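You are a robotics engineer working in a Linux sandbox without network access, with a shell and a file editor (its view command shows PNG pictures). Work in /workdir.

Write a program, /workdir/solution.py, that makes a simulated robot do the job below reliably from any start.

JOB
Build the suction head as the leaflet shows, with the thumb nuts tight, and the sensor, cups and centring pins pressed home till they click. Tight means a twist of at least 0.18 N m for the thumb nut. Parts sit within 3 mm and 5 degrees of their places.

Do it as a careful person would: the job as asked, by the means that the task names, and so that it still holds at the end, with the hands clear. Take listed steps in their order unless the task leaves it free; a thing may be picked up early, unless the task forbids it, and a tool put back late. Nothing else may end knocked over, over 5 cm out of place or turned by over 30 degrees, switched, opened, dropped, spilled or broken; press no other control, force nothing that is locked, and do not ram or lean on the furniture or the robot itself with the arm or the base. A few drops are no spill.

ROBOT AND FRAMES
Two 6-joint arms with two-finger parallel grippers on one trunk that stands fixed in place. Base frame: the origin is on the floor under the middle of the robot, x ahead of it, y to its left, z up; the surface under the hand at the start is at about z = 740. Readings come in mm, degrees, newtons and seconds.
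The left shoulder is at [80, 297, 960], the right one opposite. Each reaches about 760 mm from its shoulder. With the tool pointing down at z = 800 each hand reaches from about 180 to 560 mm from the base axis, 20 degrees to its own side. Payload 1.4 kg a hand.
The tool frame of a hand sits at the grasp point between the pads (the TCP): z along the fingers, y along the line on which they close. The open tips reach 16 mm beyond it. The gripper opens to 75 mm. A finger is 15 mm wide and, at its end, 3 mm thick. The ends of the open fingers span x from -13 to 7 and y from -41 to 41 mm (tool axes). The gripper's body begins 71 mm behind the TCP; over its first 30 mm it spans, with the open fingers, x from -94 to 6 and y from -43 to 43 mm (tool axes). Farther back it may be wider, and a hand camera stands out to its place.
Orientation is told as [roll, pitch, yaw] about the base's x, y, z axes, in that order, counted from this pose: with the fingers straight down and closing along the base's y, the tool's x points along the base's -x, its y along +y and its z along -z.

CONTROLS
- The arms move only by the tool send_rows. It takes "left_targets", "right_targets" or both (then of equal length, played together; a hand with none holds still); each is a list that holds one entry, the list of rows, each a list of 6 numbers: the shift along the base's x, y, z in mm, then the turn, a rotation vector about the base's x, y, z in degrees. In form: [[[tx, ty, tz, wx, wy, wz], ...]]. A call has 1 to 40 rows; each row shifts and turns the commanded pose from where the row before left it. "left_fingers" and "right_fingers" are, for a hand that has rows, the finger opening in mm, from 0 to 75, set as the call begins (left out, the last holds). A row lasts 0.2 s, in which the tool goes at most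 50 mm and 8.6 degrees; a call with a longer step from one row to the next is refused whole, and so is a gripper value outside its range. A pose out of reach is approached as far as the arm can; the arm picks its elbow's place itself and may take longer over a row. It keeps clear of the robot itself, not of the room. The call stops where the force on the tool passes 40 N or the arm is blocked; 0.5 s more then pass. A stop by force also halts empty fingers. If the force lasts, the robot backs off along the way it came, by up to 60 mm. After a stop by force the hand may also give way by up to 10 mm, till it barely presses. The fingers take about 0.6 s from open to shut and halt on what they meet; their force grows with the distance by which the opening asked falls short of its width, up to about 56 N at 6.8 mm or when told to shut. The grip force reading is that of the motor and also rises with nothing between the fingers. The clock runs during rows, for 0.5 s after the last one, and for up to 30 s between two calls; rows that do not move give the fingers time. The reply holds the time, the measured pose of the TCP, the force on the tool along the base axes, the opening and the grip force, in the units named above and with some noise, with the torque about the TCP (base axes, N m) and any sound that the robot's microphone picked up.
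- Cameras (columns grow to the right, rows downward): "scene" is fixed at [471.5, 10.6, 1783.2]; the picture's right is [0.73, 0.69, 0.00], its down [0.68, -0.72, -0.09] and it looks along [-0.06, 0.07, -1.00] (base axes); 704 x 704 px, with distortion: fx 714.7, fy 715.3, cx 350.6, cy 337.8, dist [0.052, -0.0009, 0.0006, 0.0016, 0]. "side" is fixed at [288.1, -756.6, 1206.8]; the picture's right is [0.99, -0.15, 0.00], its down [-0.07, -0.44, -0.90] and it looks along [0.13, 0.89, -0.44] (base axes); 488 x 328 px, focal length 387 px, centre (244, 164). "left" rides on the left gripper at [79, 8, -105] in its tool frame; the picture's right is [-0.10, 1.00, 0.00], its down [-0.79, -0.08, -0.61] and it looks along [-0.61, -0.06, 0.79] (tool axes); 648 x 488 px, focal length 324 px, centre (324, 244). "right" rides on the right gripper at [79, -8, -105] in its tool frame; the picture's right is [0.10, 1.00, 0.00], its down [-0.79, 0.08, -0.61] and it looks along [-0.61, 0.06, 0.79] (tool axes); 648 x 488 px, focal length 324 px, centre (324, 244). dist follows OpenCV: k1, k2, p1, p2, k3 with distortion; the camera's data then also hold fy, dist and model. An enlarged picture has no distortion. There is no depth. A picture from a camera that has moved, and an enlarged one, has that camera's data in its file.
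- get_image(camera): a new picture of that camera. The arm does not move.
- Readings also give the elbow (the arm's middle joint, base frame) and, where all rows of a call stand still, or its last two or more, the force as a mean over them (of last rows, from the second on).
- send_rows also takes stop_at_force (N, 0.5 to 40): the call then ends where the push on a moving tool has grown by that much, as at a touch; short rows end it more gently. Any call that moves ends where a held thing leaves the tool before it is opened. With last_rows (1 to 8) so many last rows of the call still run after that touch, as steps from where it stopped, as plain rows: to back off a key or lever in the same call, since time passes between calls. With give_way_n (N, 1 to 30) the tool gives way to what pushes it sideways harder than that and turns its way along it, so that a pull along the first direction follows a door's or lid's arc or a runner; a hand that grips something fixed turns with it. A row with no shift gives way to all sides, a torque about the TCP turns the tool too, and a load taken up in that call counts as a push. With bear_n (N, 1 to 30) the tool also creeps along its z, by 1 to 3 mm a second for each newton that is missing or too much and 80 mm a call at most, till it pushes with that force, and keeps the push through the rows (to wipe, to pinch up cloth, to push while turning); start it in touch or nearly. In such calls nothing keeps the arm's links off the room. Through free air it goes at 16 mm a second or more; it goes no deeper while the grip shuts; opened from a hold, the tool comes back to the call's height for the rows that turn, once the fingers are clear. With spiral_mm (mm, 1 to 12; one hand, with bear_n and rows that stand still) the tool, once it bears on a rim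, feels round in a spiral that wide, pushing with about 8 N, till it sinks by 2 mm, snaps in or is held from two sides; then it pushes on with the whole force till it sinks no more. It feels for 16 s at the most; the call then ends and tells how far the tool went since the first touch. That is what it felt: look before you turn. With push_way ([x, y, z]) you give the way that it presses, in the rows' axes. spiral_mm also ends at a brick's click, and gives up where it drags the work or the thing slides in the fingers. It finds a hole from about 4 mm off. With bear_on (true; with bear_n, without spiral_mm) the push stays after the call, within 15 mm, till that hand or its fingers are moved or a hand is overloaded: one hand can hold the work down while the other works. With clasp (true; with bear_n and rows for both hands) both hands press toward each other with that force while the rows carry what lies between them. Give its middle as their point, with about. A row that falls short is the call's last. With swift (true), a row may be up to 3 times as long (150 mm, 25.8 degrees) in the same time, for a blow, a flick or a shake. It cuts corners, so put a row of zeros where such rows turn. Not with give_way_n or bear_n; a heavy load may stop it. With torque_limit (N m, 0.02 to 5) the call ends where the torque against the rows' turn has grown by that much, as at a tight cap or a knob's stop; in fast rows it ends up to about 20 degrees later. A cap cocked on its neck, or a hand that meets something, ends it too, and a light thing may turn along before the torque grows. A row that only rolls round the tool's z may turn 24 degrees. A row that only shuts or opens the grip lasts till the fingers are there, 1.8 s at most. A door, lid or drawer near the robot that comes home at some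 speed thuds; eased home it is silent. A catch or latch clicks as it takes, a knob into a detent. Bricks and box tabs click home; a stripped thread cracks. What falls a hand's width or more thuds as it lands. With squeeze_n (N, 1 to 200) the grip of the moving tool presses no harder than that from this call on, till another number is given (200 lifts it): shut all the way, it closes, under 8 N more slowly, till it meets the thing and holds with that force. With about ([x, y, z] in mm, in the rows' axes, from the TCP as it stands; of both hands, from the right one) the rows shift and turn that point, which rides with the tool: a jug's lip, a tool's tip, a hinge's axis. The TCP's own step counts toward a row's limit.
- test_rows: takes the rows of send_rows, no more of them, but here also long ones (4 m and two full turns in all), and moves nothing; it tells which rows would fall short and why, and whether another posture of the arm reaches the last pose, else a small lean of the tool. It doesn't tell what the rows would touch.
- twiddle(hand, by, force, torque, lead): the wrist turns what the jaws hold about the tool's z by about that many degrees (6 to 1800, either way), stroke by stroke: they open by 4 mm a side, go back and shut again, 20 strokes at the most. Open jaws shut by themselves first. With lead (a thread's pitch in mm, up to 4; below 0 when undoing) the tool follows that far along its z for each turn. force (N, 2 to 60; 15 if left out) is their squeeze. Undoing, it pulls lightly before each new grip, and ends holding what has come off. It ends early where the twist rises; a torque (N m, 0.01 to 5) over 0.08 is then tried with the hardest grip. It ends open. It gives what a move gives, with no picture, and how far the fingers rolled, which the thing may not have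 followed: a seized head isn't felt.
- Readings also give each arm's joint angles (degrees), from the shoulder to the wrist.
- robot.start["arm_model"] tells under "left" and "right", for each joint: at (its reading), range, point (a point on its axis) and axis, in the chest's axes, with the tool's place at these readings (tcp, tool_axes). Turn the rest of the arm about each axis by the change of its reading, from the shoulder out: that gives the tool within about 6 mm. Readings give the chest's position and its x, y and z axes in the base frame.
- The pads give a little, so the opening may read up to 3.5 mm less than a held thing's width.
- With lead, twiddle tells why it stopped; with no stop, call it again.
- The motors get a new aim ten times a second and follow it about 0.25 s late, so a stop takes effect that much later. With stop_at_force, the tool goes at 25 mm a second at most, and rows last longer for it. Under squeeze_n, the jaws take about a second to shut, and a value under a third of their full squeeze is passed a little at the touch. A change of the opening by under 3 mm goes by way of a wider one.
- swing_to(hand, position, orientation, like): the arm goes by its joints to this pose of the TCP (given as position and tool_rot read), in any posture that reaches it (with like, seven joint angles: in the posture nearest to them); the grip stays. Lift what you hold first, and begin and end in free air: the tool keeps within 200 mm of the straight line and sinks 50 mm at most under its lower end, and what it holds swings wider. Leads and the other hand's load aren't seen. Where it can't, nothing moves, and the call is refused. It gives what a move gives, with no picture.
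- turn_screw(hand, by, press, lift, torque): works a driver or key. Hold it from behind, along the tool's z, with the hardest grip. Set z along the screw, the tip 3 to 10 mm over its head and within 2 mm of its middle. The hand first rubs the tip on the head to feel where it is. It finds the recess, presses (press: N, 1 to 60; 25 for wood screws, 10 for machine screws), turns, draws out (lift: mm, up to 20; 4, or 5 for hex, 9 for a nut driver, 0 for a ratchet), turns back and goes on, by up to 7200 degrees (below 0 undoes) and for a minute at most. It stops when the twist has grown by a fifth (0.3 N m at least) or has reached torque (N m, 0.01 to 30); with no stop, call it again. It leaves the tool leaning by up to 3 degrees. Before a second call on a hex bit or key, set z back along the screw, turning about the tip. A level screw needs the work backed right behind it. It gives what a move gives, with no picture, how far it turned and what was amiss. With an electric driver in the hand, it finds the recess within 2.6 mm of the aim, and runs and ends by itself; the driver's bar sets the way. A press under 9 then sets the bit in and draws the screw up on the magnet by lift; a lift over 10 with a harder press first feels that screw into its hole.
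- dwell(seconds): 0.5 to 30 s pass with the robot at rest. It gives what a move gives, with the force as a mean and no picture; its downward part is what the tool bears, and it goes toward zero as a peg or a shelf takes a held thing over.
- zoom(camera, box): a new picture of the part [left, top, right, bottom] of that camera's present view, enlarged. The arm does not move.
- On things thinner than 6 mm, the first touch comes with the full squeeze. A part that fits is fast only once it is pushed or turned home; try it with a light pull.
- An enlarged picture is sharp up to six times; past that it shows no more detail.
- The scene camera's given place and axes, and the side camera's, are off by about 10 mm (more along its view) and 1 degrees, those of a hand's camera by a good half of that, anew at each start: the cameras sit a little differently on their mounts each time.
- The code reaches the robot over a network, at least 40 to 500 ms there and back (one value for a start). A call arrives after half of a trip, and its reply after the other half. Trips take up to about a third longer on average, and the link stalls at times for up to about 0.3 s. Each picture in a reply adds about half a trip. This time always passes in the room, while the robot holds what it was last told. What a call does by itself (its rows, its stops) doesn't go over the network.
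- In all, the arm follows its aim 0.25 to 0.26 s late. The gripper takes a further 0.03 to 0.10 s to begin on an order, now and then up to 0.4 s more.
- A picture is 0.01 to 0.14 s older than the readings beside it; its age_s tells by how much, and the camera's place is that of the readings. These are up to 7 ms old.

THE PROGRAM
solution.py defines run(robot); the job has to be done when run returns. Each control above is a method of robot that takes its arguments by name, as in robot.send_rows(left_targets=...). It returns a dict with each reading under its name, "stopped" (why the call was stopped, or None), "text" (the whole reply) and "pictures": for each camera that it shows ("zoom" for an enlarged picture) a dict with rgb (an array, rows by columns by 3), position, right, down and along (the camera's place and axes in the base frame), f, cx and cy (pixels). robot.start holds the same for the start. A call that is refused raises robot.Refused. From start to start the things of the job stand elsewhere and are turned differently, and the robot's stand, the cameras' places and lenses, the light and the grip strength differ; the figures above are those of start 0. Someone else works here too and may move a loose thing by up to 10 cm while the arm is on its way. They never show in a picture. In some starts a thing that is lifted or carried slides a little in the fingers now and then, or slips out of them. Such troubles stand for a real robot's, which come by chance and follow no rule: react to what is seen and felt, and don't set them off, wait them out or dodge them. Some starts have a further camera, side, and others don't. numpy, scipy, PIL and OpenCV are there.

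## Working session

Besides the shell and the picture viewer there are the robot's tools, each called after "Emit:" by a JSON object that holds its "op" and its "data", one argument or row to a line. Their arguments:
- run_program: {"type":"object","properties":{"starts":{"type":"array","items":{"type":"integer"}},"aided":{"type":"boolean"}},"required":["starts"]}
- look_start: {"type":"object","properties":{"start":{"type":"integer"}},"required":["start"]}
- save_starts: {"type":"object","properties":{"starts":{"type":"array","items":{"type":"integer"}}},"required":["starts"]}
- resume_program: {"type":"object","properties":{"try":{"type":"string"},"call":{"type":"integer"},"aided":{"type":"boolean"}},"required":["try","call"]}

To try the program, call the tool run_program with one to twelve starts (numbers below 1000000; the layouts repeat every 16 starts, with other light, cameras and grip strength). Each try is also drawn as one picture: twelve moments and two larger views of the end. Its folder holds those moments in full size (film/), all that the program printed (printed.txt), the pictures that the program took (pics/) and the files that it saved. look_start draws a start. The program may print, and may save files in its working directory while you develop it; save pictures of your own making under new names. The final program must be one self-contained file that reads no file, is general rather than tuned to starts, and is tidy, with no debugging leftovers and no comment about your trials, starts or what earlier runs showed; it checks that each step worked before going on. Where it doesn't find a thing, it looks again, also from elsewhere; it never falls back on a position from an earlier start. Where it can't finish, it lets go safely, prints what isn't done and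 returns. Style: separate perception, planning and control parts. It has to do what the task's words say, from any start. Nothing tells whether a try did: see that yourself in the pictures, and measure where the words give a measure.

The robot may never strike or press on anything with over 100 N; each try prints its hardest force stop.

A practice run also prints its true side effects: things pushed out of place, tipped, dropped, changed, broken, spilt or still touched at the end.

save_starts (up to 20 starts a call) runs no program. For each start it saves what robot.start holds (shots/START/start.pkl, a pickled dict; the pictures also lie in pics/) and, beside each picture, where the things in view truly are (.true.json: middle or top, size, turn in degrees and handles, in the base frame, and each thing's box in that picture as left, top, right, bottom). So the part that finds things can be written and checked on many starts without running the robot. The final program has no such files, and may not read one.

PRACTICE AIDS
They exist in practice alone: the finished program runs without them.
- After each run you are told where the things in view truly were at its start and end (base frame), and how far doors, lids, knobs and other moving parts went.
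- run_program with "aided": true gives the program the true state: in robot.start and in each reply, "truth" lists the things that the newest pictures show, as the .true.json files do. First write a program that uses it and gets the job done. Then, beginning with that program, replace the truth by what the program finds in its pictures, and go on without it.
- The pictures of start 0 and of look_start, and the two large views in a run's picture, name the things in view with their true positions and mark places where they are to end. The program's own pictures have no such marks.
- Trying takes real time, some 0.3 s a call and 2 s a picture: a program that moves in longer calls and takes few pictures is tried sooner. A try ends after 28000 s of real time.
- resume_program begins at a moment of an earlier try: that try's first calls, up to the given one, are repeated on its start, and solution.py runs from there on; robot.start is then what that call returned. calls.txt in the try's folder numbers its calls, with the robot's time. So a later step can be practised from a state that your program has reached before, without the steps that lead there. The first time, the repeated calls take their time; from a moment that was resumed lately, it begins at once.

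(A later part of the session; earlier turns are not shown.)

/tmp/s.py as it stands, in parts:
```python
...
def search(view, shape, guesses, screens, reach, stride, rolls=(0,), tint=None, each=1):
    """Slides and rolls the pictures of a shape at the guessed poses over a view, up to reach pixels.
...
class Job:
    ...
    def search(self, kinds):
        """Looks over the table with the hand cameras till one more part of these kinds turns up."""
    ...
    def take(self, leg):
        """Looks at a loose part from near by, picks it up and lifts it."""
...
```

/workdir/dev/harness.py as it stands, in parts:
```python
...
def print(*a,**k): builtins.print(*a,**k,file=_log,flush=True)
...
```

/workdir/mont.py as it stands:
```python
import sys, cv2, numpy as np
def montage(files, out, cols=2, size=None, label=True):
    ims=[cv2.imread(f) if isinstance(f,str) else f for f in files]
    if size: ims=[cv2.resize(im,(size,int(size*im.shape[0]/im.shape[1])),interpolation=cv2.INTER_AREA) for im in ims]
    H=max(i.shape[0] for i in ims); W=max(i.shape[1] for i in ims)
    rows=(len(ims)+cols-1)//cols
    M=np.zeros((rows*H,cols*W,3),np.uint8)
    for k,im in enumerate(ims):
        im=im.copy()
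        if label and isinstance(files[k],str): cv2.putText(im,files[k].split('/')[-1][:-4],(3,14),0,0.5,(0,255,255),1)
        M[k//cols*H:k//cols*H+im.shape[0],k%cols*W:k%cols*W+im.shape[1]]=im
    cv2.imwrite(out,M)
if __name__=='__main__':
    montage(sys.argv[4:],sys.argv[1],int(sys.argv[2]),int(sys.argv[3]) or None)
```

```bash
cd /workdir && cat src/l_route.py
```

```text
# ======================================================================================
# Planning: the route of each part from where it lies to its seat
# ======================================================================================

class Leg:
    """One move on a part's route: a hand goes to a pose and there does an action.

    The actions are "take", "snatch", "seat", "set down" and "hand over"; the last goes on with the
    leg `then`. cost counts the rest of the route too.
    """

    def __init__(self, cost, action=None, hand=None, tool=None, opening=None, width=None, slant=0, then=None):
        self.cost, self.action, self.hand, self.tool = cost, action, hand, tool
        self.opening, self.width, self.slant, self.then = opening, width, slant, then


def cheapest(legs):
    return min([Leg(np.inf), *legs], key=lambda leg: leg.cost)


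class Route:
    """The ways for one part to one seat, directly or with a change of grip."""

    DETOUR, ROLLING, SNATCH = 2.5, 0.6, 5.0

    def __init__(self, planner, part, seat):
        self.planner, self.world, self.part, self.seat = planner, planner.world, part, seat
        self.grips, self.terrain = GRIPS[part.kind], Terrain(planner.world, [part])
        self.seating = {hand: planner.at_seat(hand, seat, self.grips, self.terrain).costs + self.grips.costs
                        for hand in HANDS}
        self.least_detour = self.DETOUR + min(costs.min() for costs in self.seating.values())
        self._rests = None

    def first_leg(self, hand_at=None):
        """How to take the part. hand_at is (hand, tool) if a hand is already near it."""
        best, detours = Leg(np.inf), []
        for slant in sorted({side * slant for slant in self.grips.slants for side in SIDES}, key=abs):
            for hand in HANDS if best.cost > self.least_detour - self.DETOUR + 0.06 * abs(slant) else ():
                option = self.planner.at_part(hand, self.part, self.terrain, slant, hand_at)
                for k in np.flatnonzero(np.isfinite(option.costs)):
                    take = "take", hand, option.tools[k], option.openings[k], self.grips.widths[k], slant
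                    best = cheapest([best, Leg(option.costs[k] + self.seating[hand][k], *take)])
                    detours.append((Leg(option.costs[k] + self.grips.costs[k], *take), k))
        onward = {}
        for leg, k in sorted(detours, key=lambda each: each[0].cost):
            if leg.cost + self.least_detour + 0.5 >= best.cost or len(onward) > (12 if best.hand else 60):
                break
            if (leg.hand, k) not in onward:
                onward[leg.hand, k] = self._detour(leg.hand, self.grips.tools[k], leg.width).cost
            leg.cost += onward[leg.hand, k]
            best = cheapest([best, leg])
        return best if best.cost < self.least_detour + self.SNATCH else cheapest([best, self._snatch(hand_at)])

    def _snatch(self, hand_at):
        """Gets hold of the part in any way, to lay it down where there is more room."""
        T, shape = self.world.pose(self.part), self.part.kind.shape
        yaws, leans, slants = np.mgrid[-180:180:10, -20:61:10, -24:25:12].reshape(3, -1)
        R = turns_about(2, yaws) @ turns_about(1, -leans) @ turns_about(0, slants) @ TOOL_DOWN
        across = R[..., 1] @ T[:3, :3]
        widths = 2 * np.ceil(np.abs((shape.corners - shape.middle) @ across.T).max(0))
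        pads = np.array([(x, 0, -depth) for x in (-5, -1, 3) for depth in (10, 13, 16)], float)
        doubts = (3 * np.abs(across[:, 2]) * np.hypot(*across.T[:2]) + 0.02 * np.abs(slants)
                  + np.where(widths > WIDE_OPEN - 2 * Planner.WIDE_GAP, np.inf, 0))[:, None] - 0.15 * (10 + pads[:, 2])
        tools, legs = poses(apply(T, shape.middle), R)[:, None] @ poses(pads, np.eye(3)), []
        for hand in HANDS:
            costs, openings = self.planner.weigh(hand, tools, widths, self.terrain)
            costs += doubts + Planner.change(hand, tools, hand_at) + self.least_detour + self.SNATCH
            best = np.unravel_index(costs.argmin(), costs.shape)
            legs.append(Leg(costs[best], "snatch", hand, tools[best], openings[best], widths[best[0]]))
        return cheapest(legs)

    def next_leg(self, hand, width):
        """How to go on with the part as the hand now holds it."""
        grip = inverse(self.part.local)
        if not self.part.kind.period:
            grip = pose(R=turn((90 - heading(grip[:3, 1])) * Z)) @ grip
        option = self.planner.at_seat(hand, self.seat, Grips(self.part.kind, [(grip, width, 0)]), self.terrain, 5)
        direct = Leg(option.costs[0], "seat", hand, option.tools[0], option.openings[0], width)
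        return direct if direct.cost < self.least_detour + 1 else cheapest([direct, self._detour(hand, grip, width)])

    def _detour(self, hand, grip, width):
        rest = self._set_down(hand, grip, width)
        return rest if rest.cost < self.least_detour + 1.5 else cheapest([rest, self._hand_over(hand, grip, width)])

    def _find_rests(self):
        """Poses in which the part can stand or lie on the bare table, and the cost of going on from each."""
        kind, finish, rests = self.part.kind, dict(self.seating), []
        spots = list(free_spots(self.world, self.terrain, kind))

        def holding(spot):
            return {hand: self.planner.at_spot(hand, spot, self.grips, self.terrain).costs for hand in HANDS}

        for spot in spots if kind not in HOLDERS else ():
            costs = holding(spot)
            rests.append((spot, min((costs[hand] + self.seating[hand]).min() for hand in HANDS)))
            for hand in HANDS:
                finish[hand] = np.minimum(finish[hand], costs[hand] + self.grips.costs + self.DETOUR + rests[-1][1])
        lying = pose(kind.shape.corners[:, 0].max() * Z, turn(90 * Y)) @ pose(-kind.shape.middle)
        for spot, yaw in itertools.product(spots[:3], () if kind.period else range(0, 360, 45)):
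            spot = spot @ pose(R=turn(yaw * Z)) @ lying
            costs = holding(spot)
            rests.append((spot, self.ROLLING + min((costs[hand] + finish[hand]).min() for hand in HANDS)))
        return sorted(rests, key=lambda rest: rest[1])

    def _set_down(self, hand, grip, width):
        """Puts the part on the table in a pose from which it is easier to go on."""
        kind, legs = self.part.kind, []
        if self._rests is None:
            self._rests = self._find_rests()
        for spot, onward in self._rests:
            if self.DETOUR + onward < cheapest(legs).cost:
                option = self.planner.at_spot(hand, spot, Grips(kind, [(grip, width, 0)]), self.terrain)
                legs.append(Leg(self.DETOUR + option.costs[0] + onward, "set down", hand, option.tools[0],
                                option.openings[0], width))
        return cheapest(legs)

    def _hand_over(self, hand, grip, width):
        """Holds the part out to the other hand, which then takes it to its seat directly."""
        taker, legs, checks = other_hand(hand), [], 0
        giver_shape = Shape(HAND_BODY, fingers_at(width))
        meetings, strains = meeting_poses(self.planner, hand)
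        takes = inverse(grip) @ self.part.kind.turns(30) @ self.grips.tools[:, None]
        costs = self.DETOUR + 0.5 + self.seating[taker][:, None] + 0.8 * (1 + takes[..., 2, 2])
        costs[takes[..., 2, 2] > 0.2] = np.inf
        for k, spin in zip(*np.unravel_index(np.argsort(costs, axis=None), costs.shape)):
            if costs[k, spin] + 0.5 >= cheapest(legs).cost or checks > 150:
                break
            checks, take, opening = checks + 1, takes[k, spin], self.grips.widths[k] + 2 * Planner.WIDE_GAP
            shut = apply(take, hand_points(self.grips.widths[k])[0])
            if giver_shape.distance(shut).min() < 3:
                continue
            fingers, body = (np.vstack([apply(take, points - back * Z) for back in (0, 20)])
                             for points in hand_points(opening))
            if giver_shape.distance(fingers).min() < 3 or giver_shape.distance(body).min() < 20:
                continue
            both = strains + np.maximum(*[self.planner.strain(taker, meetings @ take @ pose(-back * Z))
                                          for back in (0, 60)])
            then = Leg(0, "take", taker, take, opening, self.grips.widths[k])
            legs.append(Leg(costs[k, spin] + both.min(), "hand over", hand, meetings[both.argmin()],
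                            width + 2 * Planner.WIDE_GAP, width, then=then))
        return cheapest(legs)


def meeting_poses(planner, hand):
    """Poses in which a hand can hold a part out to the other one, and their strains."""
    inward = planner.calibration.links[hand].mirror
    yaws, leans, rolls = np.mgrid[0:91:15, 15:106:15, -180:180:20].reshape(3, -1)
    R = turns_about(2, inward * yaws) @ turns_about(1, -leans) @ turns_about(2, rolls) @ TOOL_DOWN
    tools = np.vstack([poses(np.array([x, 0, 990.0]), R) for x in (380, 480)])
    strains = np.maximum(planner.strain(hand, tools), planner.strain(hand, tools @ pose(-50 * Z)))
    return tools[np.isfinite(strains)], strains[np.isfinite(strains)]


def free_spots(world, terrain, kind, count=6):
    """Poses in which a part can stand on the bare table, far from other things and from each other."""
    bare = np.uint8(world.table_top & (terrain.heights < TABLE + 1))
    room = (cv2.distanceTransform(bare, cv2.DIST_L2, 3) * Terrain.CELL).ravel()
    x, y, yaw = np.mgrid[230:620:20, -440:441:20, 0:180:30 if kind.period else 180].reshape(3, -1)
    spots = poses(np.c_[x, y, TABLE + 0 * x], turns_about(2, yaw))
    outline = kind.shape.skin(12.0)
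    around = room[Terrain.cells(outline @ spots[:, :3, :3].transpose(0, 2, 1) + spots[:, None, :3, 3])].min(1)
    merit = np.where(around > 14, around.clip(0, 45) - 0.06 * np.abs(y) - 0.06 * np.abs(x - 380), -np.inf)
    for _ in range(count * (1 + bool(kind.period))):
        best = merit.argmax()
        if np.isfinite(merit[best]):
            yield spots[best]
        merit[(np.hypot(x - x[best], y - y[best]) < 110) & (np.abs(wrap(yaw - yaw[best], 180)) < 45)] = -np.inf


def lay_down_leg(planner, hand, width):
    """How a hand can put its load on the bare table, lying as low as it can, without a plan for it."""
    world, part = planner.world, planner.world.load(hand)
    terrain, middle = Terrain(world), apply(part.local, part.kind.shape.middle)
    points = np.vstack([apply(part.local, part.kind.shape.corners), hand_points(width)[0] + 2 * Z])
    yaws, leans = np.mgrid[-180:180:15, -45:61:15].reshape(2, -1)
    R = turns_about(2, yaws) @ turns_about(1, -leans) @ TOOL_DOWN
    heights, legs = (R[:, 2] @ (middle - points).T).max(1), []
    for spot in free_spots(world, terrain, part.kind):
        tools = poses(spot[:3, 3] + np.outer(heights + 1, Z) - R @ middle, R)
        costs, openings = (each[0] for each in planner.weigh(hand, tools[None], np.array([width]), terrain))
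        if part.kind.period:
            costs += np.abs(wrap(np.degrees(np.arctan2(*(R @ part.local[:3, 0]).T[1::-1])) - heading(spot[:, 0]), 180)) / 15
        best = np.argmin(costs + 0.2 * heights)
        legs.append(Leg(costs[best] + 0.2 * heights[best], "set down", hand, tools[best], openings[best], width))
    return cheapest(legs)


def regrip_leg(planner, part, hand_at=None, hands=HANDS):
    """How to take hold of a part that is on its seat."""
    grips, terrain, legs = GRIPS[part.kind], Terrain(planner.world, [part]), []
    for hand in hands:
        option = planner.at_part(hand, part, terrain, hand_at=hand_at)
        k = np.argmin(option.costs + grips.costs)
        legs.append(Leg(option.costs[k] + grips.costs[k], "take", hand, option.tools[k], option.openings[k],
                        grips.widths[k]))
    return cheapest(legs)


def easiest_route(planner, part, seats):
    """The route of a part to the first of these seats or, if that is a hard one, to the easiest."""
    found = []
    for seat in seats:
        route = Route(planner, part, seat)
        leg = route.first_leg()
        excess = leg.cost - min(route.least_detour, 99) + Route.DETOUR
        found.append((excess + 0.5 * bool(found), route, leg))
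        if excess < Route.DETOUR + 0.5 * len(found):
            break
    return min(found, key=lambda each: each[0])[1:]


def next_route(planner, seats):
    """The route to begin with, and its first leg; None if no part is there or can be reached.

    Parts are shared out among the seats, and the hardest pair goes first, since each part that
    is mounted is in the way of later ones. A part that is hemmed in by its like waits for them.
    """
    world = planner.world
    parts = [thing for thing in world.things
             if thing.carrier == "table" and any(thing.kind is seat.kind for seat in seats)]
    terrain, costs = Terrain(world, parts), np.full((len(seats), len(parts)), 999.0)
    taking = [np.array([planner.at_part(hand, part, terrain).costs for hand in HANDS]) for part in parts]
    for i, seat in enumerate(seats):
        grips = GRIPS[seat.kind]
        seating = np.array([planner.at_seat(hand, seat, grips, terrain).costs for hand in HANDS]) + grips.costs
        for j, part in enumerate(parts):
            if part.kind is seat.kind:
                costs[i, j] = min(99, (taking[j] + np.minimum(seating, Route.DETOUR + 1 + seating.min())).min())
    turns = []
    for i, j in zip(*linear_sum_assignment(costs)):
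        if costs[i, j] < 999:
            now = min(planner.at_part(hand, parts[j], Terrain(world, [parts[j]])).costs.min() for hand in HANDS)
            hindrance = min(now, 99) - min(taking[j].min(), 99)
            turns.append((hindrance if hindrance > 0.4 else 0, -costs[i, j], i, j))
    for _, _, i, j in sorted(turns):
        route, leg = easiest_route(planner, parts[j], [seat for seat in seats[i:] + seats[:i] if seat.kind is parts[j].kind])
        if leg.hand:
            return route, leg
    return None, None
```

```bash
cd /workdir && cat src/c_shapes.py
```

```text
# ======================================================================================
# The shapes of the things. Each has its origin in the middle of its underside.
# ======================================================================================

SIDES = (-1, 1)
TABLE = 740.0
PLATE_TOP, SOCKET_TOP, DOWEL_TOP, STUD_TOP, TRAY_TOP = 14.0, 34.0, 26.0, 90.0, 12.0
STUDS = [(100.0 * i, 55.0 * j) for i in SIDES for j in SIDES]
BUSHINGS = [(102.5 * i, 0.0) for i in SIDES]
COLLAR, BLOCK_PLACE = (38.0, 0.0), (-28.0, 0.0)
BARBS, BAR_TOP, BARB_FOOT, BARB_TOP = (-55.0, 0.0, 55.0), 15.7, 23.7, 32.8
SENSOR_HOLDER, PIN_HOLDERS = (95.0, -35.0), [(0.0, 30.0 * i) for i in SIDES]


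def post(place, radius, low, high, chamfer=0.6):
    return Lathe([(radius, low), (radius, high, chamfer)], (*place, 0))


def tube(place, radius, bore, low, high, chamfer=0.5):
    return Lathe([(radius, low), (radius, high, chamfer)], (*place, 0), rings=[(bore, high)])


def hole(place, radius, z):
    return Lathe([(radius, z - 0.01, 0), (radius, z)], (*place, 0))


def hexagon(place, radius, low, high):
    return Solid([(place[0] + radius * math.sin(a), place[1] + radius * math.cos(a), z)
                  for a in np.arange(6) * math.pi / 3 for z in (low, high)])


class Kind:
    """A sort of thing.

    period is the least turn about z after which it looks the same, 0 if it is round. A reversible
    one also looks the same upside down. tilts are the turns from upright in which it may rest; a
    round one may also lie in any other way. deck is the corner of a flat top on which other things
    may lie. tints are the colours that it shows: ranges of log(red / green), log(blue / green) and
    brightness, in even light. A capped one is orange at its top end, and bore is the radius of a
    deep hole through it. Its weight is in N.
    """

    def __init__(self, name, count, *pieces, tints, period=0, reversible=False, tilts=(), deck=None,
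                 capped=False, bore=0.0, weight=0.0):
        self.name, self.count, self.shape, self.tints = name, count, Shape(*pieces), tints
        self.period, self.reversible, self.deck = period, reversible, deck
        self.capped, self.bore, self.weight = capped, bore, weight
        self.tilts = [turn(tilt) for tilt in (0 * Z, *tilts)]
        self.height = self.shape.corners[:, 2].max()

    def turns(self, step):
        """The rotations after which it looks the same; for a round one, so many degrees apart."""
        spins = [pose(R=turn(yaw * Z)) for yaw in np.arange(0, 360, self.period or step)]
        flips = [np.eye(4), pose(self.height * Z, turn(180 * X))][:1 + self.reversible]
        return np.array([flip @ spin for flip in flips for spin in spins])


GREEN = ((-0.25, -0.085), (-0.22, -0.06), (45, 190))
PALE = ((-0.08, 0.12), (-0.2, 0.08), (105, 400))
PAPER = ((-0.08, 0.12), (-0.2, -0.03), (160, 400))
DARK = ((-0.16, 0.1), (-0.2, 0.1), (0, 115))
SLATE = ((-0.07, 0.08), (-0.09, 0.07), (0, 190))
RED = ((0.45, 2), (-0.5, 0.2), (30, 300))
ORANGE = ((0.18, 1.2), (-2.5, -0.22), (40, 400))
BRASS = ((-0.03, 0.3), (-0.9, -0.2), (25, 300))
OLIVE = ((-0.2, 0), (-0.9, -0.32), (25, 200))
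GLARE = ((-0.1, 0.2), (-0.5, 0.05), (190, 400))
BLUE = ((-1.2, -0.2), (0.32, 1), (35, 250))
NAVY = ((-0.6, -0.05), (0.07, 0.5), (0, 130))

FRAME = Kind("frame", 1,
             *[box((-119.9, 119.9), (40 * s, 69.8 * s), (6.4, PLATE_TOP)) for s in SIDES],
             *[box(xs, (-40, 40), (6.4, PLATE_TOP)) for xs in ((-119.9, -85), (-66, 60), (85, 119.9))],
             *[Lathe([(3.95, PLATE_TOP), (3.95, 75.2), (3.95, 87.9, 0), (3.0, 89.8)], (*place, 0))
               for place in STUDS],
             *[tube(place, 9.9, 5.2, PLATE_TOP, 33.8, 0.3) for place in BUSHINGS],
             tube(COLLAR, 10.85, 6.3, PLATE_TOP, SOCKET_TOP, 0.3),
             *[post((BLOCK_PLACE[0] + 19 * s, 0), 2.85, PLATE_TOP, DOWEL_TOP, 1.0) for s in SIDES],
             tints=[PALE], period=360, deck=(120, 70, PLATE_TOP))
SENSOR_TRAY = Kind("sensor tray", 1, box((-145, 145), (-65, 65), (0, TRAY_TOP)),
                   *[post((x, 30 * s), 2.8, TRAY_TOP, 21) for x in (-110, -55, 0) for s in SIDES],
                   tube(SENSOR_HOLDER, 10.7, 6.4, TRAY_TOP, 31.7),
                   tints=[DARK, SLATE], period=360, deck=(145, 65, TRAY_TOP))
PIN_TRAY = Kind("pin tray", 1, box((-145, 145), (-65, 65), (0, TRAY_TOP)),
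                *[post((x, 30 * s), 4.0, TRAY_TOP, 26.4) for x in (55, 110) for s in SIDES],
                *[tube(place, 9.6, 5.4, TRAY_TOP, 31.5) for place in PIN_HOLDERS],
                tints=[DARK, SLATE], period=360, deck=(145, 65, TRAY_TOP))
SENSOR = Kind("sensor", 1, Lathe([(5.95, 0, 0.7), (5.95, 68), (5.95, 82, 0.7)]),
              tints=[DARK, ORANGE], capped=True, weight=0.5)
BLOCK = Kind("vacuum block", 1, box((-27.9, 27.9), (-17.9, 17.9), (0.2, 29.8)),
             *[hole((19 * s, 0), 3.45, 29.8) for s in SIDES],
             *[tube((0, 9 * s), 5.05, 1.8, 37.8, 41) for s in SIDES],
             *[Lathe([(5.5, 30), (5.5, 37)], (0, 9 * s, 0), drawn=False) for s in SIDES],
             tints=[NAVY], period=180, weight=1.5,
             tilts=[s * tilt for s in SIDES for tilt in (18 * X, 18 * Y, 90 * X, 90 * Y, 160 * Y)])
SLEEVE = Kind("spacer sleeve", 4,
              Lathe([(8.96, 0, 0.4), (8.96, 44.7, 0.4)], rings=[(4.6, 0), (4.6, 44.7)]),
              tints=[DARK], reversible=True, bore=4.6, weight=0.3)
RAIL = Kind("cup rail", 2, box((-115, 115), (-13.8, 13.8), (0, BAR_TOP)),
            *[hole((100 * s, 0), 4.85, BAR_TOP) for s in SIDES],
            *[hexagon((x, 0), 7.5, BAR_TOP, BARB_FOOT) for x in BARBS],
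            *[post((x, 0), 2.65, BARB_FOOT, BARB_TOP, 0.7) for x in BARBS],
            tints=[RED], period=180, tilts=[90 * X, -90 * X], weight=2.8)
NUT = Kind("thumb nut", 4, Lathe([(8.87, 0), (8.87, 4.7), (12.68, 4.7, 0.2), (12.68, 16.8, 0.2)],
                                 rings=[(4.3, 0), (4.3, 16.8)]),
           tints=[BRASS, OLIVE, GLARE], tilts=[180 * X], weight=0.5)
CUP = Kind("suction cup", 6,
           Lathe([(7.0, 0), (7.0, 9.4, 0), (11.46, 13.55), (11.56, 15.15), (7.3, 17.3, 0), (11.5, 21.1),
                  (11.56, 22.15), (7.3, 24.3, 0), (12.5, 28.05), (11.84, 28.7)], rings=[(2.6, 0)]),
           tints=[BLUE], tilts=[180 * X])
PIN = Kind("centring pin", 2,
           Lathe([(4.97, 0, 1.1), (4.97, 20.3), (7.54, 20.3), (7.54, 96.2, 0), (2, 112.7)]),
           tints=[PALE], weight=0.4)
HOLDERS = {SENSOR: (SENSOR_TRAY, [SENSOR_HOLDER]), PIN: (PIN_TRAY, PIN_HOLDERS)}

# The robot's own body from above: ((middle, half length) in x and in y, top).
PLATFORM = [(((20, 145), (0, 435)), 865), *[(((60, 55), (300 * s, 55)), 1020) for s in SIDES],
            (((-60, 40), (0, 40)), 1500)]

# The gripper, in the tool frame.
FINGERTIP, WIDE_OPEN = 16.0, 75.0


def finger_shape(side):
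    """One finger, with its pad on the plane y = 0. It is a plate that widens toward the palm."""
    stations = ((FINGERTIP, -6.1, 0, 2.85), (-10.7, -28.8, 0.7, 7.6), (-46.5, -63.5, 3.9, 22.5))
    tip, knee, root = np.array([[(x, side * y, z) for x in (6.3, back) for y in (inner, outer)]
                                for z, back, inner, outer in stations])
    return Shape(Solid(np.r_[tip, knee], lines=[(tip[1], knee[1]), (tip[2], knee[2]),
                                                (tip[0], tip[1]), (tip[0], tip[2])]),
                 Solid(np.r_[knee, root], lines=[(knee[1], root[1]),
                                                 (knee[2], (knee[2] + root[2]) / 2)]),
                 Solid([(x, side * y, z) for y in (4, 24)
                        for x, z in ((7, -46.5), (-64, -46.5), (-95, -54), (-95, -70), (7, -70))],
                       drawn=False))


FINGERS = [finger_shape(side) for side in SIDES]
PALM = Shape(box((-95, 7), (-43, 43), (-102, -64)), Lathe([(32, -165), (32, -100)], (-44, 0, 0)))
WRIST = Shape(box((-85, 30), (-45, 45), (-265, -150)))
CAMERA = Shape(box((65, 103), (-26, 26), (-133, -91)), box((0, 80), (-14, 14), (-135, -108)))


def fingers_at(opening):
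    return Shape(*[Placed(finger, pose(Y * side * (opening / 2 - 0.1))) for finger, side in zip(FINGERS, SIDES)])
```

```bash
cd /workdir && cat > dev/t_grips.py <<'E'
import sys,re,glob
for d in sorted(sum([glob.glob('/workdir/runs/%s*'%a) for a in sys.argv[2:]],[])):
    last=None;take=None
    for l in open(d+'/log.txt'):
        if l.startswith('  find '): last=l
        if l.startswith('  take'): take=l
        if l.startswith('  grip') and last and sys.argv[1] in last:
            m=re.search(r'\[\(([-\d.]+), (\d+)\)',last)
            if m and 12<int(m.group(2))<168:
                print(d[-12:],'tilt',m.group(2),re.sub(r'\s+',' ',take[take.index('slant'):].strip()),re.sub(r'\s+',' ',l.strip()))
            last=None
E
python3 dev/t_grips.py sleeve 020 021 023; echo; python3 dev/t_grips.py nut 020 021 023; echo;  python3 dev/t_grips.py cup 020 021 023
```

```text
/020_start84 tilt 87 slant 0 open 32.0 grip 0.0 [ 1.4 -1.1 1. -0.2 -0.2 -0.1] [-0.3 -0.2 -0.8 0.2 0.1 -0.1]
/020_start84 tilt 91 slant 0 open 32.0 grip 15.8 [-0.2 -0.1 0.2 -0. -0. -0.2] [ 0.2 0.2 -0.2 0. -0.1 -0. ]
/020_start84 tilt 89 slant 0 open 32.0 grip 15.8 [ 0.6 1.8 0.4 0.3 -0.1 0.2] [-0.1 -0.1 0. 0. 0. -0.1]
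/020_start85 tilt 92 slant -24 open 36.0 grip 15.8 [ 0.7 0.6 2.1 -0.2 0. 0.1] [-0.3 -0.1 -1.2 0.1 0.1 -0.1]
/020_start85 tilt 91 slant 0 open 32.0 grip 15.8 [-2.1 -0.4 -1.1 -0.3 0.4 -0.1] [ 0. -0.1 0.2 0.1 0. -0.1]
/020_start86 tilt 45 slant 0 open 32.0 grip 0.0 [ 0.4 -1.3 1.1 -0.2 0.1 -0.4] [ 0.3 0.2 -0.7 0. -0.3 0.1]
/020_start87 tilt 101 slant 0 open 32.0 grip 16.0 [ 0.1 1.4 2.4 -1.8 1. 3.2] [ 0.8 1.1 0.3 -0.2 -0.1 0.3]
021_start100 tilt 91 slant 0 open 32.0 grip 16.0 [ 0.1 -1. -0.1 -0.2 0. -0. ] [-0.4 -0.1 -1.3 0. -0.2 -0.1]
021_start100 tilt 92 slant 0 open 32.0 grip 15.8 [-0.8 0.9 0. 0.2 -0.2 0.1] [ 0.1 0.2 -0.1 0.1 -0.1 -0.1]
021_start107 tilt 88 slant 0 open 25.0 grip 16.7 [ 1. -0.4 0.9 0.4 -0.2 -0. ] [ 0.8 0.4 0.4 -0.3 -0.2 0.1]
021_start108 tilt 92 slant 0 open 55.0 grip 44.4 [-0.9 1.1 2.2 0.3 -0.1 0.2] [ 1. 0.3 0.4 0.1 -0.3 -0. ]
021_start108 tilt 91 slant 0 open 32.0 grip 15.8 [-0.9 0.3 -1.1 -0.2 -0. 0.1] [-0.4 -0.6 -0.8 -0.1 0.3 -0.1]
023_start116 tilt 92 slant 0 open 32.0 grip 15.8 [ 0.5 0.8 0.5 0.3 -0.3 -0. ] [ 0.7 0.9 -1.5 0. -0.1 -0.1]
023_start116 tilt 90 slant 12 open 34.0 grip 16.0 [-1.2 -1. -0.5 -0.2 0.1 -0. ] [0.1 0.2 0.4 0.2 0. 0. ]
023_start117 tilt 91 slant 0 open 32.0 grip 15.6 [ 1. -0. 1.9 0.1 -0.1 -0. ] [-0.2 -0.6 -0.2 -0. 0.2 0. ]
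023_start117 tilt 90 slant -24 open 36.0 grip 15.6 [-0.6 3.7 3.7 -1.1 -0.2 4.5] [ 0.2 -0.3 0.4 -0.1 -0.1 0.1]
023_start119 tilt 89 slant 0 open 32.0 grip 0.0 [ 0.3 0. 1.1 0.2 -0.1 -0.1] [ 0.6 -3.2 4.2 -1.5 0.1 0.3]
023_start119 tilt 90 slant 0 open 32.0 grip 0.0 [-1.4 -0.2 -0.1 -0. 0.1 -0.2] [ 1. -0.7 4.7 -1.3 -0.2 0.5]
023_start119 tilt 91 slant 0 open 32.0 grip 11.7 [-1.3 0.1 -1.1 -0.2 0. -0. ] [ 1.5 -0.8 2.6 -0.8 -0.3 0.4]
023_start119 tilt 90 slant 0 open 32.0 grip 15.6 [ 1. 0.3 -1.8 0.2 -0.3 0. ] [ 1.1 0.7 -0.2 0.1 -0.1 0. ]
023_start123 tilt 88 slant 0 open 32.0 grip 16.8 [ 0.6 -1. 1.5 0. -0.2 -0.2] [-0.4 0.2 -0.5 -0.1 0.1 0.1]
023_start124 tilt 91 slant 0 open 50.0 grip 15.6 [-1.2 0.4 -0.5 -0.1 -0.2 -0.1] [ 0.3 -0.2 -0.6 -0.1 0.1 0.3]
023_start124 tilt 92 slant 0 open 32.0 grip 16.0 [-0.3 -1.2 0.5 -0.2 0.2 -0. ] [ 1.2 0.6 -0.1 0.1 -0.6 0.1]

/020_start85 tilt 21 slant 0 open 39.0 grip 23.8 [-0.6 0.3 -0.9 0.1 0.2 0.1] [ 0.3 0.1 0. 0.1 -0.1 -0. ]
/020_start87 tilt 25 slant 0 open 39.0 grip 24.7 [ 2.2 -1.2 2.5 0.2 -0.5 -0.3] [ 2.7 0.1 -0. -0. -0.6 0. ]
/020_start88 tilt 19 slant -12 open 41.0 grip 24.2 [-0.5 -0.5 0.4 -0.1 0. 0.2] [-2.9 3.7 1.2 1. 0.7 -0.1]
021_start107 tilt 136 slant 0 open 39.0 grip 25.5 [-0.5 -1.5 -0.3 0.1 0.2 -0. ] [ 1.1 -0.2 -0.1 -0.2 -0.3 0. ]
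021_start107 tilt 143 slant 0 open 39.0 grip 23.5 [ 0.8 1.4 -0.6 -0.2 1. 0. ] [ 0.4 -0.1 0.3 -0.2 -0. -0.1]
021_start110 tilt 62 slant 0 open 39.0 grip 24.8 [ 0.1 -1.3 2.8 0.9 0.5 -1.9] [-0.1 -0.8 0. 0.1 -0. -0.3]
021_start110 tilt 85 slant 0 open 39.0 grip 23.2 [-0.6 0.7 -0.5 -0.2 1.6 2.7] [ 0.3 -0.5 0. 0. -0. -0.1]
021_start110 tilt 99 slant 0 open 34.0 grip 0.0 [-0.5 0.9 0.9 -0.1 -0.3 0. ] [-0.4 -1.4 0.1 -0.5 0.1 -0.3]
021_start110 tilt 74 slant 0 open 38.0 grip 25.6 [-0.8 -0.4 -0.4 0. -0.2 -0.1] [ 1.1 0.1 -0.2 -0.1 -0.1 0.6]
021_start111 tilt 90 slant 0 open 39.0 grip 23.0 [-1.3 -0.8 -0.4 0.2 1.3 2.6] [ 2.3 -0.4 0.6 -0.3 -0.3 0.1]
023_start115 tilt 98 slant 0 open 34.0 grip 0.0 [ 0.1 -0.6 0.2 -0. -0. 0. ] [-0. -0.9 0.2 -0.4 0.1 -0. ]
023_start117 tilt 21 slant 0 open 39.0 grip 23.2 [ 1.2 1.2 1.8 0. -0.2 0.2] [ 0. -0.1 -0.5 -0.1 0. 0.1]
023_start119 tilt 24 slant 0 open 39.0 grip 0.0 [-0. -0.5 0.9 0.2 -0. -0. ] [-1. -0.6 -0.1 -0.1 0.1 -0.1]
023_start123 tilt 135 slant 0 open 39.0 grip 23.2 [ 0. 1.2 -0.5 0. 0.1 0.1] [-0.1 0. -0.2 -0.1 -0. -0.2]
023_start123 tilt 137 slant 0 open 44.0 grip 0.0 [-0.5 1. 8.9 -0.1 0. 0.2] [ 0.4 -0.2 0.8 0.2 -0.1 -0.4]
023_start123 tilt 139 slant 0 open 37.0 grip 24.9 [-0.4 -0.2 -0. -0.1 -0. 0.2] [ 0.1 -0.3 -0.6 0.1 0. -0. ]
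023_start126 tilt 89 slant 0 open 39.0 grip 23.0 [-0.3 -0.7 -0. -0.3 0.2 -0.2] [ 0.6 0.6 -0.9 0. -0.2 0.3]
023_start126 tilt 62 slant 0 open 39.0 grip 23.4 [-1.1 -0.4 -0.1 0. 0.4 0.2] [-0. 0.2 -0.6 0.2 -0.3 -0.4]

/020_start81 tilt 94 slant 0 open 38.0 grip 21.8 [ 1.3 0.2 1.6 -0.1 -0.1 -0.2] [-0.9 0.3 -1. -0. -0. -0. ]
021_start111 tilt 88 slant 0 open 38.0 grip 21.8 [-1. 0.1 -0.7 -0.5 -0.2 -0.1] [-0.5 0. -0.7 0.2 0.3 0.1]
021_start111 tilt 89 slant 0 open 38.0 grip 21.8 [-1. 0.3 -0.3 0.1 0.4 -0.4] [ 0.4 -0.1 -0. 0.1 -0.1 -0.2]
/021_start96 tilt 88 slant 0 open 38.0 grip 22.2 [ 0.3 0.4 1.5 -0.1 -0. 0.2] [ 0.1 -1. -1.1 -0. 0. -0. ]
/021_start98 tilt 89 slant 0 open 38.0 grip 22.1 [-2. 0.3 2.6 -1.1 2.2 3.1] [ 0.1 -0.4 0. 0.1 0.2 0.4]
023_start114 tilt 88 slant 0 open 38.0 grip 22.1 [-1.8 -0.5 -1.4 -0.1 0.2 0.1] [ 0.3 0.1 -0. 0. -0.1 -0. ]
023_start121 tilt 88 slant 0 open 38.0 grip 22.1 [ 0.5 0.2 -0.3 -0. 0.1 0. ] [ 1. 0. 0.1 -0. -0.3 0.1]
023_start121 tilt 89 slant 0 open 38.0 grip 22.1 [ 0.2 1. 0.5 -0.1 -0.1 0.1] [-0.6 -1.2 -0.8 -0. 0.3 -0.1]
023_start126 tilt 88 slant 0 open 38.0 grip 21.6 [-0.1 -0.5 1.4 -0.1 0. 0.1] [-0.3 -0.4 -1.5 0.1 0. 0. ]
023_start127 tilt 88 slant 0 open 38.0 grip 21.8 [-0.4 -0.9 -0.3 -0.3 0.2 -0.2] [-0.5 -0.1 -0.9 0. 0.2 -0. ]
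023_start127 tilt 88 slant 24 open 42.0 grip 24.1 [-1.1 1.7 0.8 -1.1 -0.7 -0.8] [ 0.3 0.1 0.1 0.1 -0. 0.1]
```

```bash
cd /workdir && cat src/m_control.py
```

```text
# ======================================================================================
# Control: moving one arm
# ======================================================================================

STILL = [0.0] * 6
FULL_SQUEEZE = 200


class Trouble(Exception):
    """A step did not work. The job takes stock and tries again."""


class Blocked(Trouble):
    """The arm was stopped by what it met."""


class Lost(Trouble):
    """A part has left the fingers."""


class Arm:
    """Drives one arm by its joints.

    Friction keeps each joint short of its aim by a lag, so the aim is led ahead by that much.
    Where a joint then stops is partly chance, and once at rest it takes a larger lead to break it
    loose. The joints are springs, so the arm pushes by aiming beyond what it touches.
    """

    LAG = np.array([0.23, 0.7, 0.48, 0.42, 0.32, 0.37])
    SCATTER = np.array([0.09, 0.15, 0.25, 0.28, 0.13, 0.13])
    BREAKAWAY = np.array([0.5, 1.2, 1.1, 1.2, 0.7, 0.7])
    STIFFNESS = np.array([80.0, 80, 80, 10, 10, 10])

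    def __init__(self, planner, hand):
        self.planner, self.world, self.body, self.hand = planner, planner.world, planner.world.body, hand
        self.calibration, self.links = self.world.calibration, self.world.calibration.links[hand]
        self.eye = Eye(self.world, hand)
        self.aim, self.leads = self.q, np.array([-self.LAG, self.LAG])
        self.shut, self.held_width, self.sounds = False, None, ""

    @property
    def q(self):
        return self.body.joints(self.hand)

    @property
    def tool(self):
        return self.world.carrier_pose(self.hand)

    @property
    def opening(self):
        return self.body.opening(self.hand)

    def joints(self, tools):
        """The joints for a pose or an array of poses."""
        q = self.calibration.joints(self.hand, tools)
        if self.links.slack(q).min() < 0:
            self.planner.avoid(self.hand, tools.reshape(-1, 4, 4)[self.links.slack(q).argmin()])
            raise Trouble("a pose is out of reach")
        return q

    def act(self, control, **arguments):
        """Makes a call that may move this arm."""
        before = self.q
        reply = self.body.call(control, **arguments)
        self.calibration.arm_moved(self.hand, np.abs(self.q - before).max())
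        self.sounds += str(reply.get("heard") or "")
        return reply

    def send(self, rows, opening=None, **options):
        options[self.hand + "_targets"] = [[[float(v) for v in row] for row in rows]]
        if opening is not None:
            options[self.hand + "_fingers"] = float(np.clip(opening, 0, WIDE_OPEN))
        stopped = self.act("send_rows", **options)["stopped"]
        lost = self.held_width and self.opening < self.held_width - 4
        if lost or stopped:
            self.aim = self.q
            self.relax()
        if lost:
            self.held_width = None
            raise Lost("the part has left the fingers")
        if stopped:
            raise Blocked(stopped)

    def grip(self, squeeze=FULL_SQUEEZE):
        """Shuts the fingers. Gives their opening."""
        self.shut = True
        self.send([STILL], 0, squeeze_n=squeeze)
        return self.opening

    def release(self, opening):
        self.shut, self.held_width = False, None
        self.send([STILL], opening)

    def rows_to(self, aims, pace):
        """Rows that lead the aim through these joint sets, at most `pace` mm a row."""
        marks = np.vstack([self.aim, aims])
        T = self.links.pose(marks)
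        steps = np.array([step_between(a, b) for a, b in zip(T, T[1:])])
        lengths = np.maximum(np.linalg.norm(steps[:, :3], axis=1) / pace,
                             np.linalg.norm(steps[:, 3:], axis=1) / (pace / 5.5))
        along = np.r_[0, np.cumsum(lengths + 1e-9)]
        count = int(along[-1]) + 1
        weights = np.r_[0.5, np.ones(count - 1), 0.5, 0.2] if count > 1 else np.array([0.7, 0.3])
        at = np.r_[0, np.cumsum(weights)] / weights.sum() * along[-1]
        T = self.links.pose(np.array([np.interp(at, along, column) for column in marks.T]).T)
        return [step_between(a, b) for a, b in zip(T, T[1:])]

    def play(self, rows, aim, free, opening=None, **options):
        """Sends rows that end at this aim. Tells whether they ran; in free air they have to."""
        try:
            for first in range(0, len(rows), 40):
                self.send(rows[first:first + 40], opening, **options)
        except Blocked:
            if free:
                raise
            return False
        self.aim = aim
        return True

    def follow(self, path, pace=44.0, opening=None, free=True, **options):
        """Moves through joint sets that lie close together. In free air, it checks that it arrives."""
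        lead, last, aims = self.aim - self.neutral(self.q), self.q, []
        for q, neutral in zip(path, self.neutral(path)):
            lead = np.clip(lead + 8 * (q - last), *self.leads)
            aims.append(self.links.within_range(neutral + lead))
            last = q
        ran = self.play(self.rows_to(np.array(aims), pace) + [STILL], aims[-1], free, opening, **options)
        print('   go', ((self.q - last) * 100).round(), (lead * 100).round(), step_between(self.links.pose(last), self.links.pose(self.q))[:3])  # DEV
        if free and np.abs(self.q - last).max() > 1.3:
            print('  resync', ((self.q - last) * 100).round())  # DEV
            off = step_between(*self.links.pose(np.array([self.q, last])))
            self.relax()
            if np.linalg.norm(off[:3]) > 13 or np.linalg.norm(off[3:]) > 3.5:
                self.planner.avoid(self.hand, self.calibration.tool(self.hand, last))
                raise Blocked("the arm fell short")
        elif free:
            led = np.array([lead <= self.leads[0], lead >= self.leads[1]])
            self.leads = np.clip(self.leads + 0.12 * led * np.clip(last - self.q, -0.5, 0.5),
                                 [-1.7 * self.LAG, 0.4 * self.LAG], [-0.4 * self.LAG, 1.7 * self.LAG])
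        return ran

    def travel(self, q, opening=None):
        """Goes to a joint set over all things. The fingers keep their opening till they are clear."""
        up, onward = self.planner.path(self.hand, self.q, q, {self.opening, opening or self.opening})
        if opening and abs(opening - self.opening) > 3 and len(up) > 1:
            self.follow(up)
            up = up[:0]
        self.follow(np.vstack([up, onward]), opening=opening)
        self.relax()

    def move(self, q, pace=20.0, **options):
        """Goes straight to a joint set."""
        return self.follow(self.planner.line(self.hand, self.q, q), pace, **options)

    def rise(self, height, pace=20.0):
        self.move(self.planner.above(self.hand, self.q, height), pace)

    def set_aim(self, *aims):
        """Gives the joints these aims one after the other, with a row each if they are near."""
        marks, aims = [self.aim], self.links.within_range(aims)
        for aim in aims:
            marks += list(np.linspace(marks[-1], aim, int(np.abs(aim - marks[-1]).max() / 2.5) + 2)[1:])
        T = self.links.pose(np.array(marks))
        return self.play([step_between(a, b) for a, b in zip(T, T[1:])] + [STILL], aims[-1], free=False)

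    def relax(self):
        """Sets the aim to where the arm is. That ends any push, and any error that rows have piled up."""
        q, readings = self.q, self.body.readings
        with contextlib.suppress(self.body.robot.Refused):
            self.act("swing_to", hand=self.hand, position=readings[self.hand + "_position"],
                     orientation=readings[self.hand + "_tool_rot"])
            self.aim = q

    def levers(self, point, q=None):
        """How far a point of the tool moves, and the tool turns, for a degree of each joint."""
        q = self.q if q is None else q
        tools = self.calibration.tool(self.hand, q[..., None, :] + np.vstack([np.zeros(6), np.eye(6) / 100]))
        places = tools[..., :3, :3] @ point + tools[..., :3, 3]
        spins = tools[..., 1:, :3, :3] @ tools[..., :1, :3, :3].swapaxes(-1, -2)
        steps = [places[..., 1:, :] - places[..., :1, :], np.degrees(spins[..., (2, 0, 1), (1, 2, 0)])]
        return 100 * np.concatenate(steps, -1).swapaxes(-1, -2)

    def spring(self, point, force, torque=(0, 0, 0), q=None):
        """By how much the joints give way to a force at a point of the tool, and a torque."""
        work = np.r_[np.array(force) / 1000, np.radians(torque)] @ self.levers(point, q)
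        return np.degrees(np.degrees(work) / self.STIFFNESS)

    def neutral(self, q):
        """The aim with which the arm just bears its load at these joints."""
        load = self.world.load(self.hand)
        if load is None:
            return q
        return q + self.spring(apply(load.local, load.kind.shape.middle), load.kind.weight * Z, q=q)

    def bearing(self, point, force, torque=(0, 0, 0), q=None):
        """The aim with which a point of the tool bears on something like this."""
        lead = self.spring(point, force, torque)
        return self.neutral(self.q if q is None else q) + lead + np.clip(2 * lead, *self.leads)

    def ease(self):
        """Stops pushing."""
        self.set_aim(self.neutral(self.q))

    def trim(self, points, goals, way, tolerance, tries):
        """Puts points of the tool on parallel lines. Gives how far off they stay.

        Each try moves those joints with which it is likely to end nearest, after a run-up.
        """
        across, bias = np.linalg.svd(way[None])[2][1:], np.zeros(6)
        for attempt in range(tries + 1):
            q, miss = self.q, ((goals - apply(self.tool, points)) @ across.T).ravel()
            worst = np.linalg.norm(miss.reshape(-1, 2), axis=1).max()
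            if worst < tolerance * (1 + 0.15 * attempt) or attempt == tries:
                return worst
            levers, plans = np.vstack([across @ self.levers(point)[:3] for point in points]), []
            for base, *wrist in list(itertools.product((0, 1), repeat=4))[1:]:
                used = levers * (base, 0, 0, *wrist)
                need = np.linalg.solve(used.T @ used + 0.04 * np.eye(6), used.T @ miss)
                plans.append((np.sum((miss - used @ need) ** 2) + 0.6 * np.sum((used * self.SCATTER) ** 2)
                              + 0.04 * need @ need + 10 * max(0.5 - self.links.slack(q + need), 0),
                              need.clip(-3, 3)))
            need = min(plans, key=lambda plan: plan[0])[1]
            side = np.sign(need)
            rest = self.neutral(q) + np.abs(side) * bias
            back = rest - side * (self.BREAKAWAY + 0.25) * (np.abs(need) + self.LAG < self.BREAKAWAY + 0.15)
            aim = rest + need + side * self.LAG
            self.set_aim(back, back, aim, aim)
            bias += 0.55 * np.abs(side) * np.clip(q + need - self.q, -0.7, 0.7)
            print('   trim', miss.round(2), (need * 100).round(), ((self.q - q) * 100).round())  # DEV

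    def dip(self, point, depth):
        """Lowers a point of the tool by the shoulder alone, or raises it; no other joint slips then."""
        degrees = depth / -self.levers(point)[2, 1]
        lead, rest = self.leads[int(degrees > 0), 1], self.neutral(self.q)
        self.set_aim(*[rest + np.eye(6)[1] * (lead + share * degrees) for share in (0, 0.5, 0.85, 1)])
```

```bash
cd /workdir && sed -n '673,682p;1029,1040p;1153,1204p' runs/023_start119/log.txt | cut -c1-200; ls runs/023_start119/o1[0-3]*.jpg | sed 's/.*\///' | tr '\n' ' '
```

```text
CK 684
ROUTE thumb nut [533.9 117.4 739.5] [-100.   -55.    74.7] left 3.3 1372.5
   go [ 16. -36.  55. -93.   3.  22.] [ 23.  74. -46. -39.  21. -40.] [ 0.8 -2.   1. ]
  find thumb nut 0.73 250 [(0.84, 0), (0.39, 18)] was 1 off [-0.  -1.   1.6]
  learnt [-0.   0.2 -0.1  0.   0.   0. ] rest 749.4 748.4
  pic 688 find
  take left 2.6 [ 0.1 -0.8  1.5 -0.2  0.3 -1.3] slant -12 open 41.0
   go [ -9. -31.  40. -12.  -7.   5.] [-22.  79.  49. -33. -19. -43.] [-0.7  1.   0.7]
  grip 0.0 [-0.7  0.9  0.7 -0.1  0.   0.1] [-0.2 -0.6 -0.9 -0.   0.  -0.2]
TROUBLE 691 Astray('the fingers did not get the thumb nut')
CK 1082
ROUTE thumb nut [697.7 236.6 743.7] [100.  -55.   74.7] left 2.1 2249.4
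   go [-14. -84. 134. -83. -20. -18.] [-18.  77. -52. -19. -25. -41.] [-0.6  1.1  2.1]
  resync [-14. -84. 134. -83. -20. -18.]
  find thumb nut 0.75 267 [(0.76, 24)] was 24 off [ 2.4  2.7 -1. ]
  learnt [-0.1 -0.2 -0.  -0.   0.  -0. ] rest 750.4 751.2
  pic 1087 find
  take left 2.2 [-1.1  3.8 -0.7  0.  -0.1  0.3] slant 0 open 39.0
   go [  5. -49.  17.   5.  12. -16.] [-18.  77.  29. -19.  45. -41.] [ 0.7 -0.1  3.9]
  grip 0.0 [-0.  -0.5  0.9  0.2 -0.  -0. ] [-1.  -0.6 -0.1 -0.1  0.1 -0.1]
TROUBLE 1091 Astray('the fingers did not get the thumb nut')
CK 1091
CK 1213
TROUBLE 1213 Astray('no thumb nut can be taken')
CK 1213
   go [  2. -13. -21.   4. -12. -18.] [-23. -76.  30.  42. -35.  25.] [ 0.5 -0.6  1.4]
  scene frame 0.76
SURVEY 1223 23 [503.8 -81.4 740. ] [(0.85, 'thumb nut'), (1.12, 'sensor tray')]
TROUBLE 1223 Astray('no thumb nut can be taken')
CK 1223
  scene frame 0.76
SURVEY 1231 23 [503.8 -81.4 740. ] [(0.79, 'thumb nut'), (1.12, 'sensor tray')]
ROUTE thumb nut [746.1 236.6 744.3] [100.   55.   74.7] left 4.7 2581.9
   go [ 21. -55.  60. -41.  14.  25.] [ 20.  83. -52. -20. -25. -39.] [-0.3 -2.1  3. ]
  not found thumb nut [(0.29, 0.46), (0.04, 0.25), (-0.05, 0.27)]
  pic 1235 find
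TROUBLE 1235 Astray('the thumb nut is not where it was')
CK 1235
   go [ -1. -38. -22.  20.  31.   9.] [-21. -83.  27.  31.  41.  49.] [-0.8  0.2  2.5]
  scene frame 0.76
SURVEY 1245 23 [503.8 -81.4 740. ] [(0.78, 'thumb nut'), (1.12, 'sensor tray')]
TROUBLE 1245 Astray('no thumb nut can be taken')
CK 1245
  scene frame 0.76
SURVEY 1253 23 [503.8 -81.4 740. ] [(0.79, 'thumb nut'), (1.12, 'sensor tray')]
TROUBLE 1253 Astray('no thumb nut can be taken')
CK 1253
  scene frame 0.76
SURVEY 1261 23 [503.8 -81.4 740. ] [(0.78, 'thumb nut'), (1.12, 'sensor tray')]
TROUBLE 1261 Astray('no thumb nut can be taken')
CK 1261
  scene frame 0.76
SURVEY 1269 23 [503.8 -81.4 740. ] [(0.8, 'thumb nut'), (1.12, 'sensor tray')]
TROUBLE 1269 Astray('no thumb nut can be taken')
CK 1269
  scene frame 0.76
SURVEY 1277 23 [503.8 -81.4 740. ] [(0.8, 'thumb nut'), (1.13, 'sensor tray')]
TROUBLE 1277 Astray('no thumb nut can be taken')
CK 1277
  scene frame 0.76
SURVEY 1285 23 [503.8 -81.4 740. ] [(0.81, 'thumb nut'), (1.12, 'sensor tray')]
TROUBLE 1285 Astray('no thumb nut can be taken')
CK 1285
  scene frame 0.76
SURVEY 1293 23 [503.8 -81.4 740. ] [(0.78, 'thumb nut'), (1.13, 'sensor tray')]
TROUBLE 1293 Astray('no thumb nut can be taken')
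CK 1293
  scene frame 0.76
SURVEY 1301 23 [503.8 -81.4 740. ] [(0.9, 'thumb nut'), (1.13, 'sensor tray')]
TROUBLE 1301 Astray('no thumb nut can be taken')
Giving up: no thumb nut can be taken
Not done: thumb nut, and all later steps of the leaflet.
cpu 995 calls 1301
END 11 of 20, t 2639.6 troubles 29
o1006done.jpg o1039done.jpg o1073done.jpg o1082done.jpg o1087find.jpg o1101survey.jpg o1106find.jpg o1113seat.jpg o1116seat.jpg o1128done.jpg o1132done.jpg o1151done.jpg o1169done.jpg o1187done.jpg o1205done.jpg o1213done.jpg o1223survey.jpg o1231survey.jpg o1235find.jpg o1245survey.jpg o1253survey.jpg o1261survey.jpg o1269survey.jpg o1277survey.jpg o1285survey.jpg o1293survey.jpg o1301survey.jpg 
```

```bash
cd /workdir && R=runs/023_start119; python3 mont.py /tmp/m.png 3 430 $R/o0688find.jpg $R/o0706find.jpg $R/o1087find.jpg $R/o1235find.jpg $R/o1231survey.jpg runs/023_start115/o0306find.jpg 2>&1 | tail -1; ls runs/023_start115/o03[0-3]*
```

```text
AttributeError: 'NoneType' object has no attribute 'shape'
runs/023_start115/o0303survey.jpg
runs/023_start115/o0307find.jpg
runs/023_start115/o0321survey.jpg
runs/023_start115/o0325find.jpg
```

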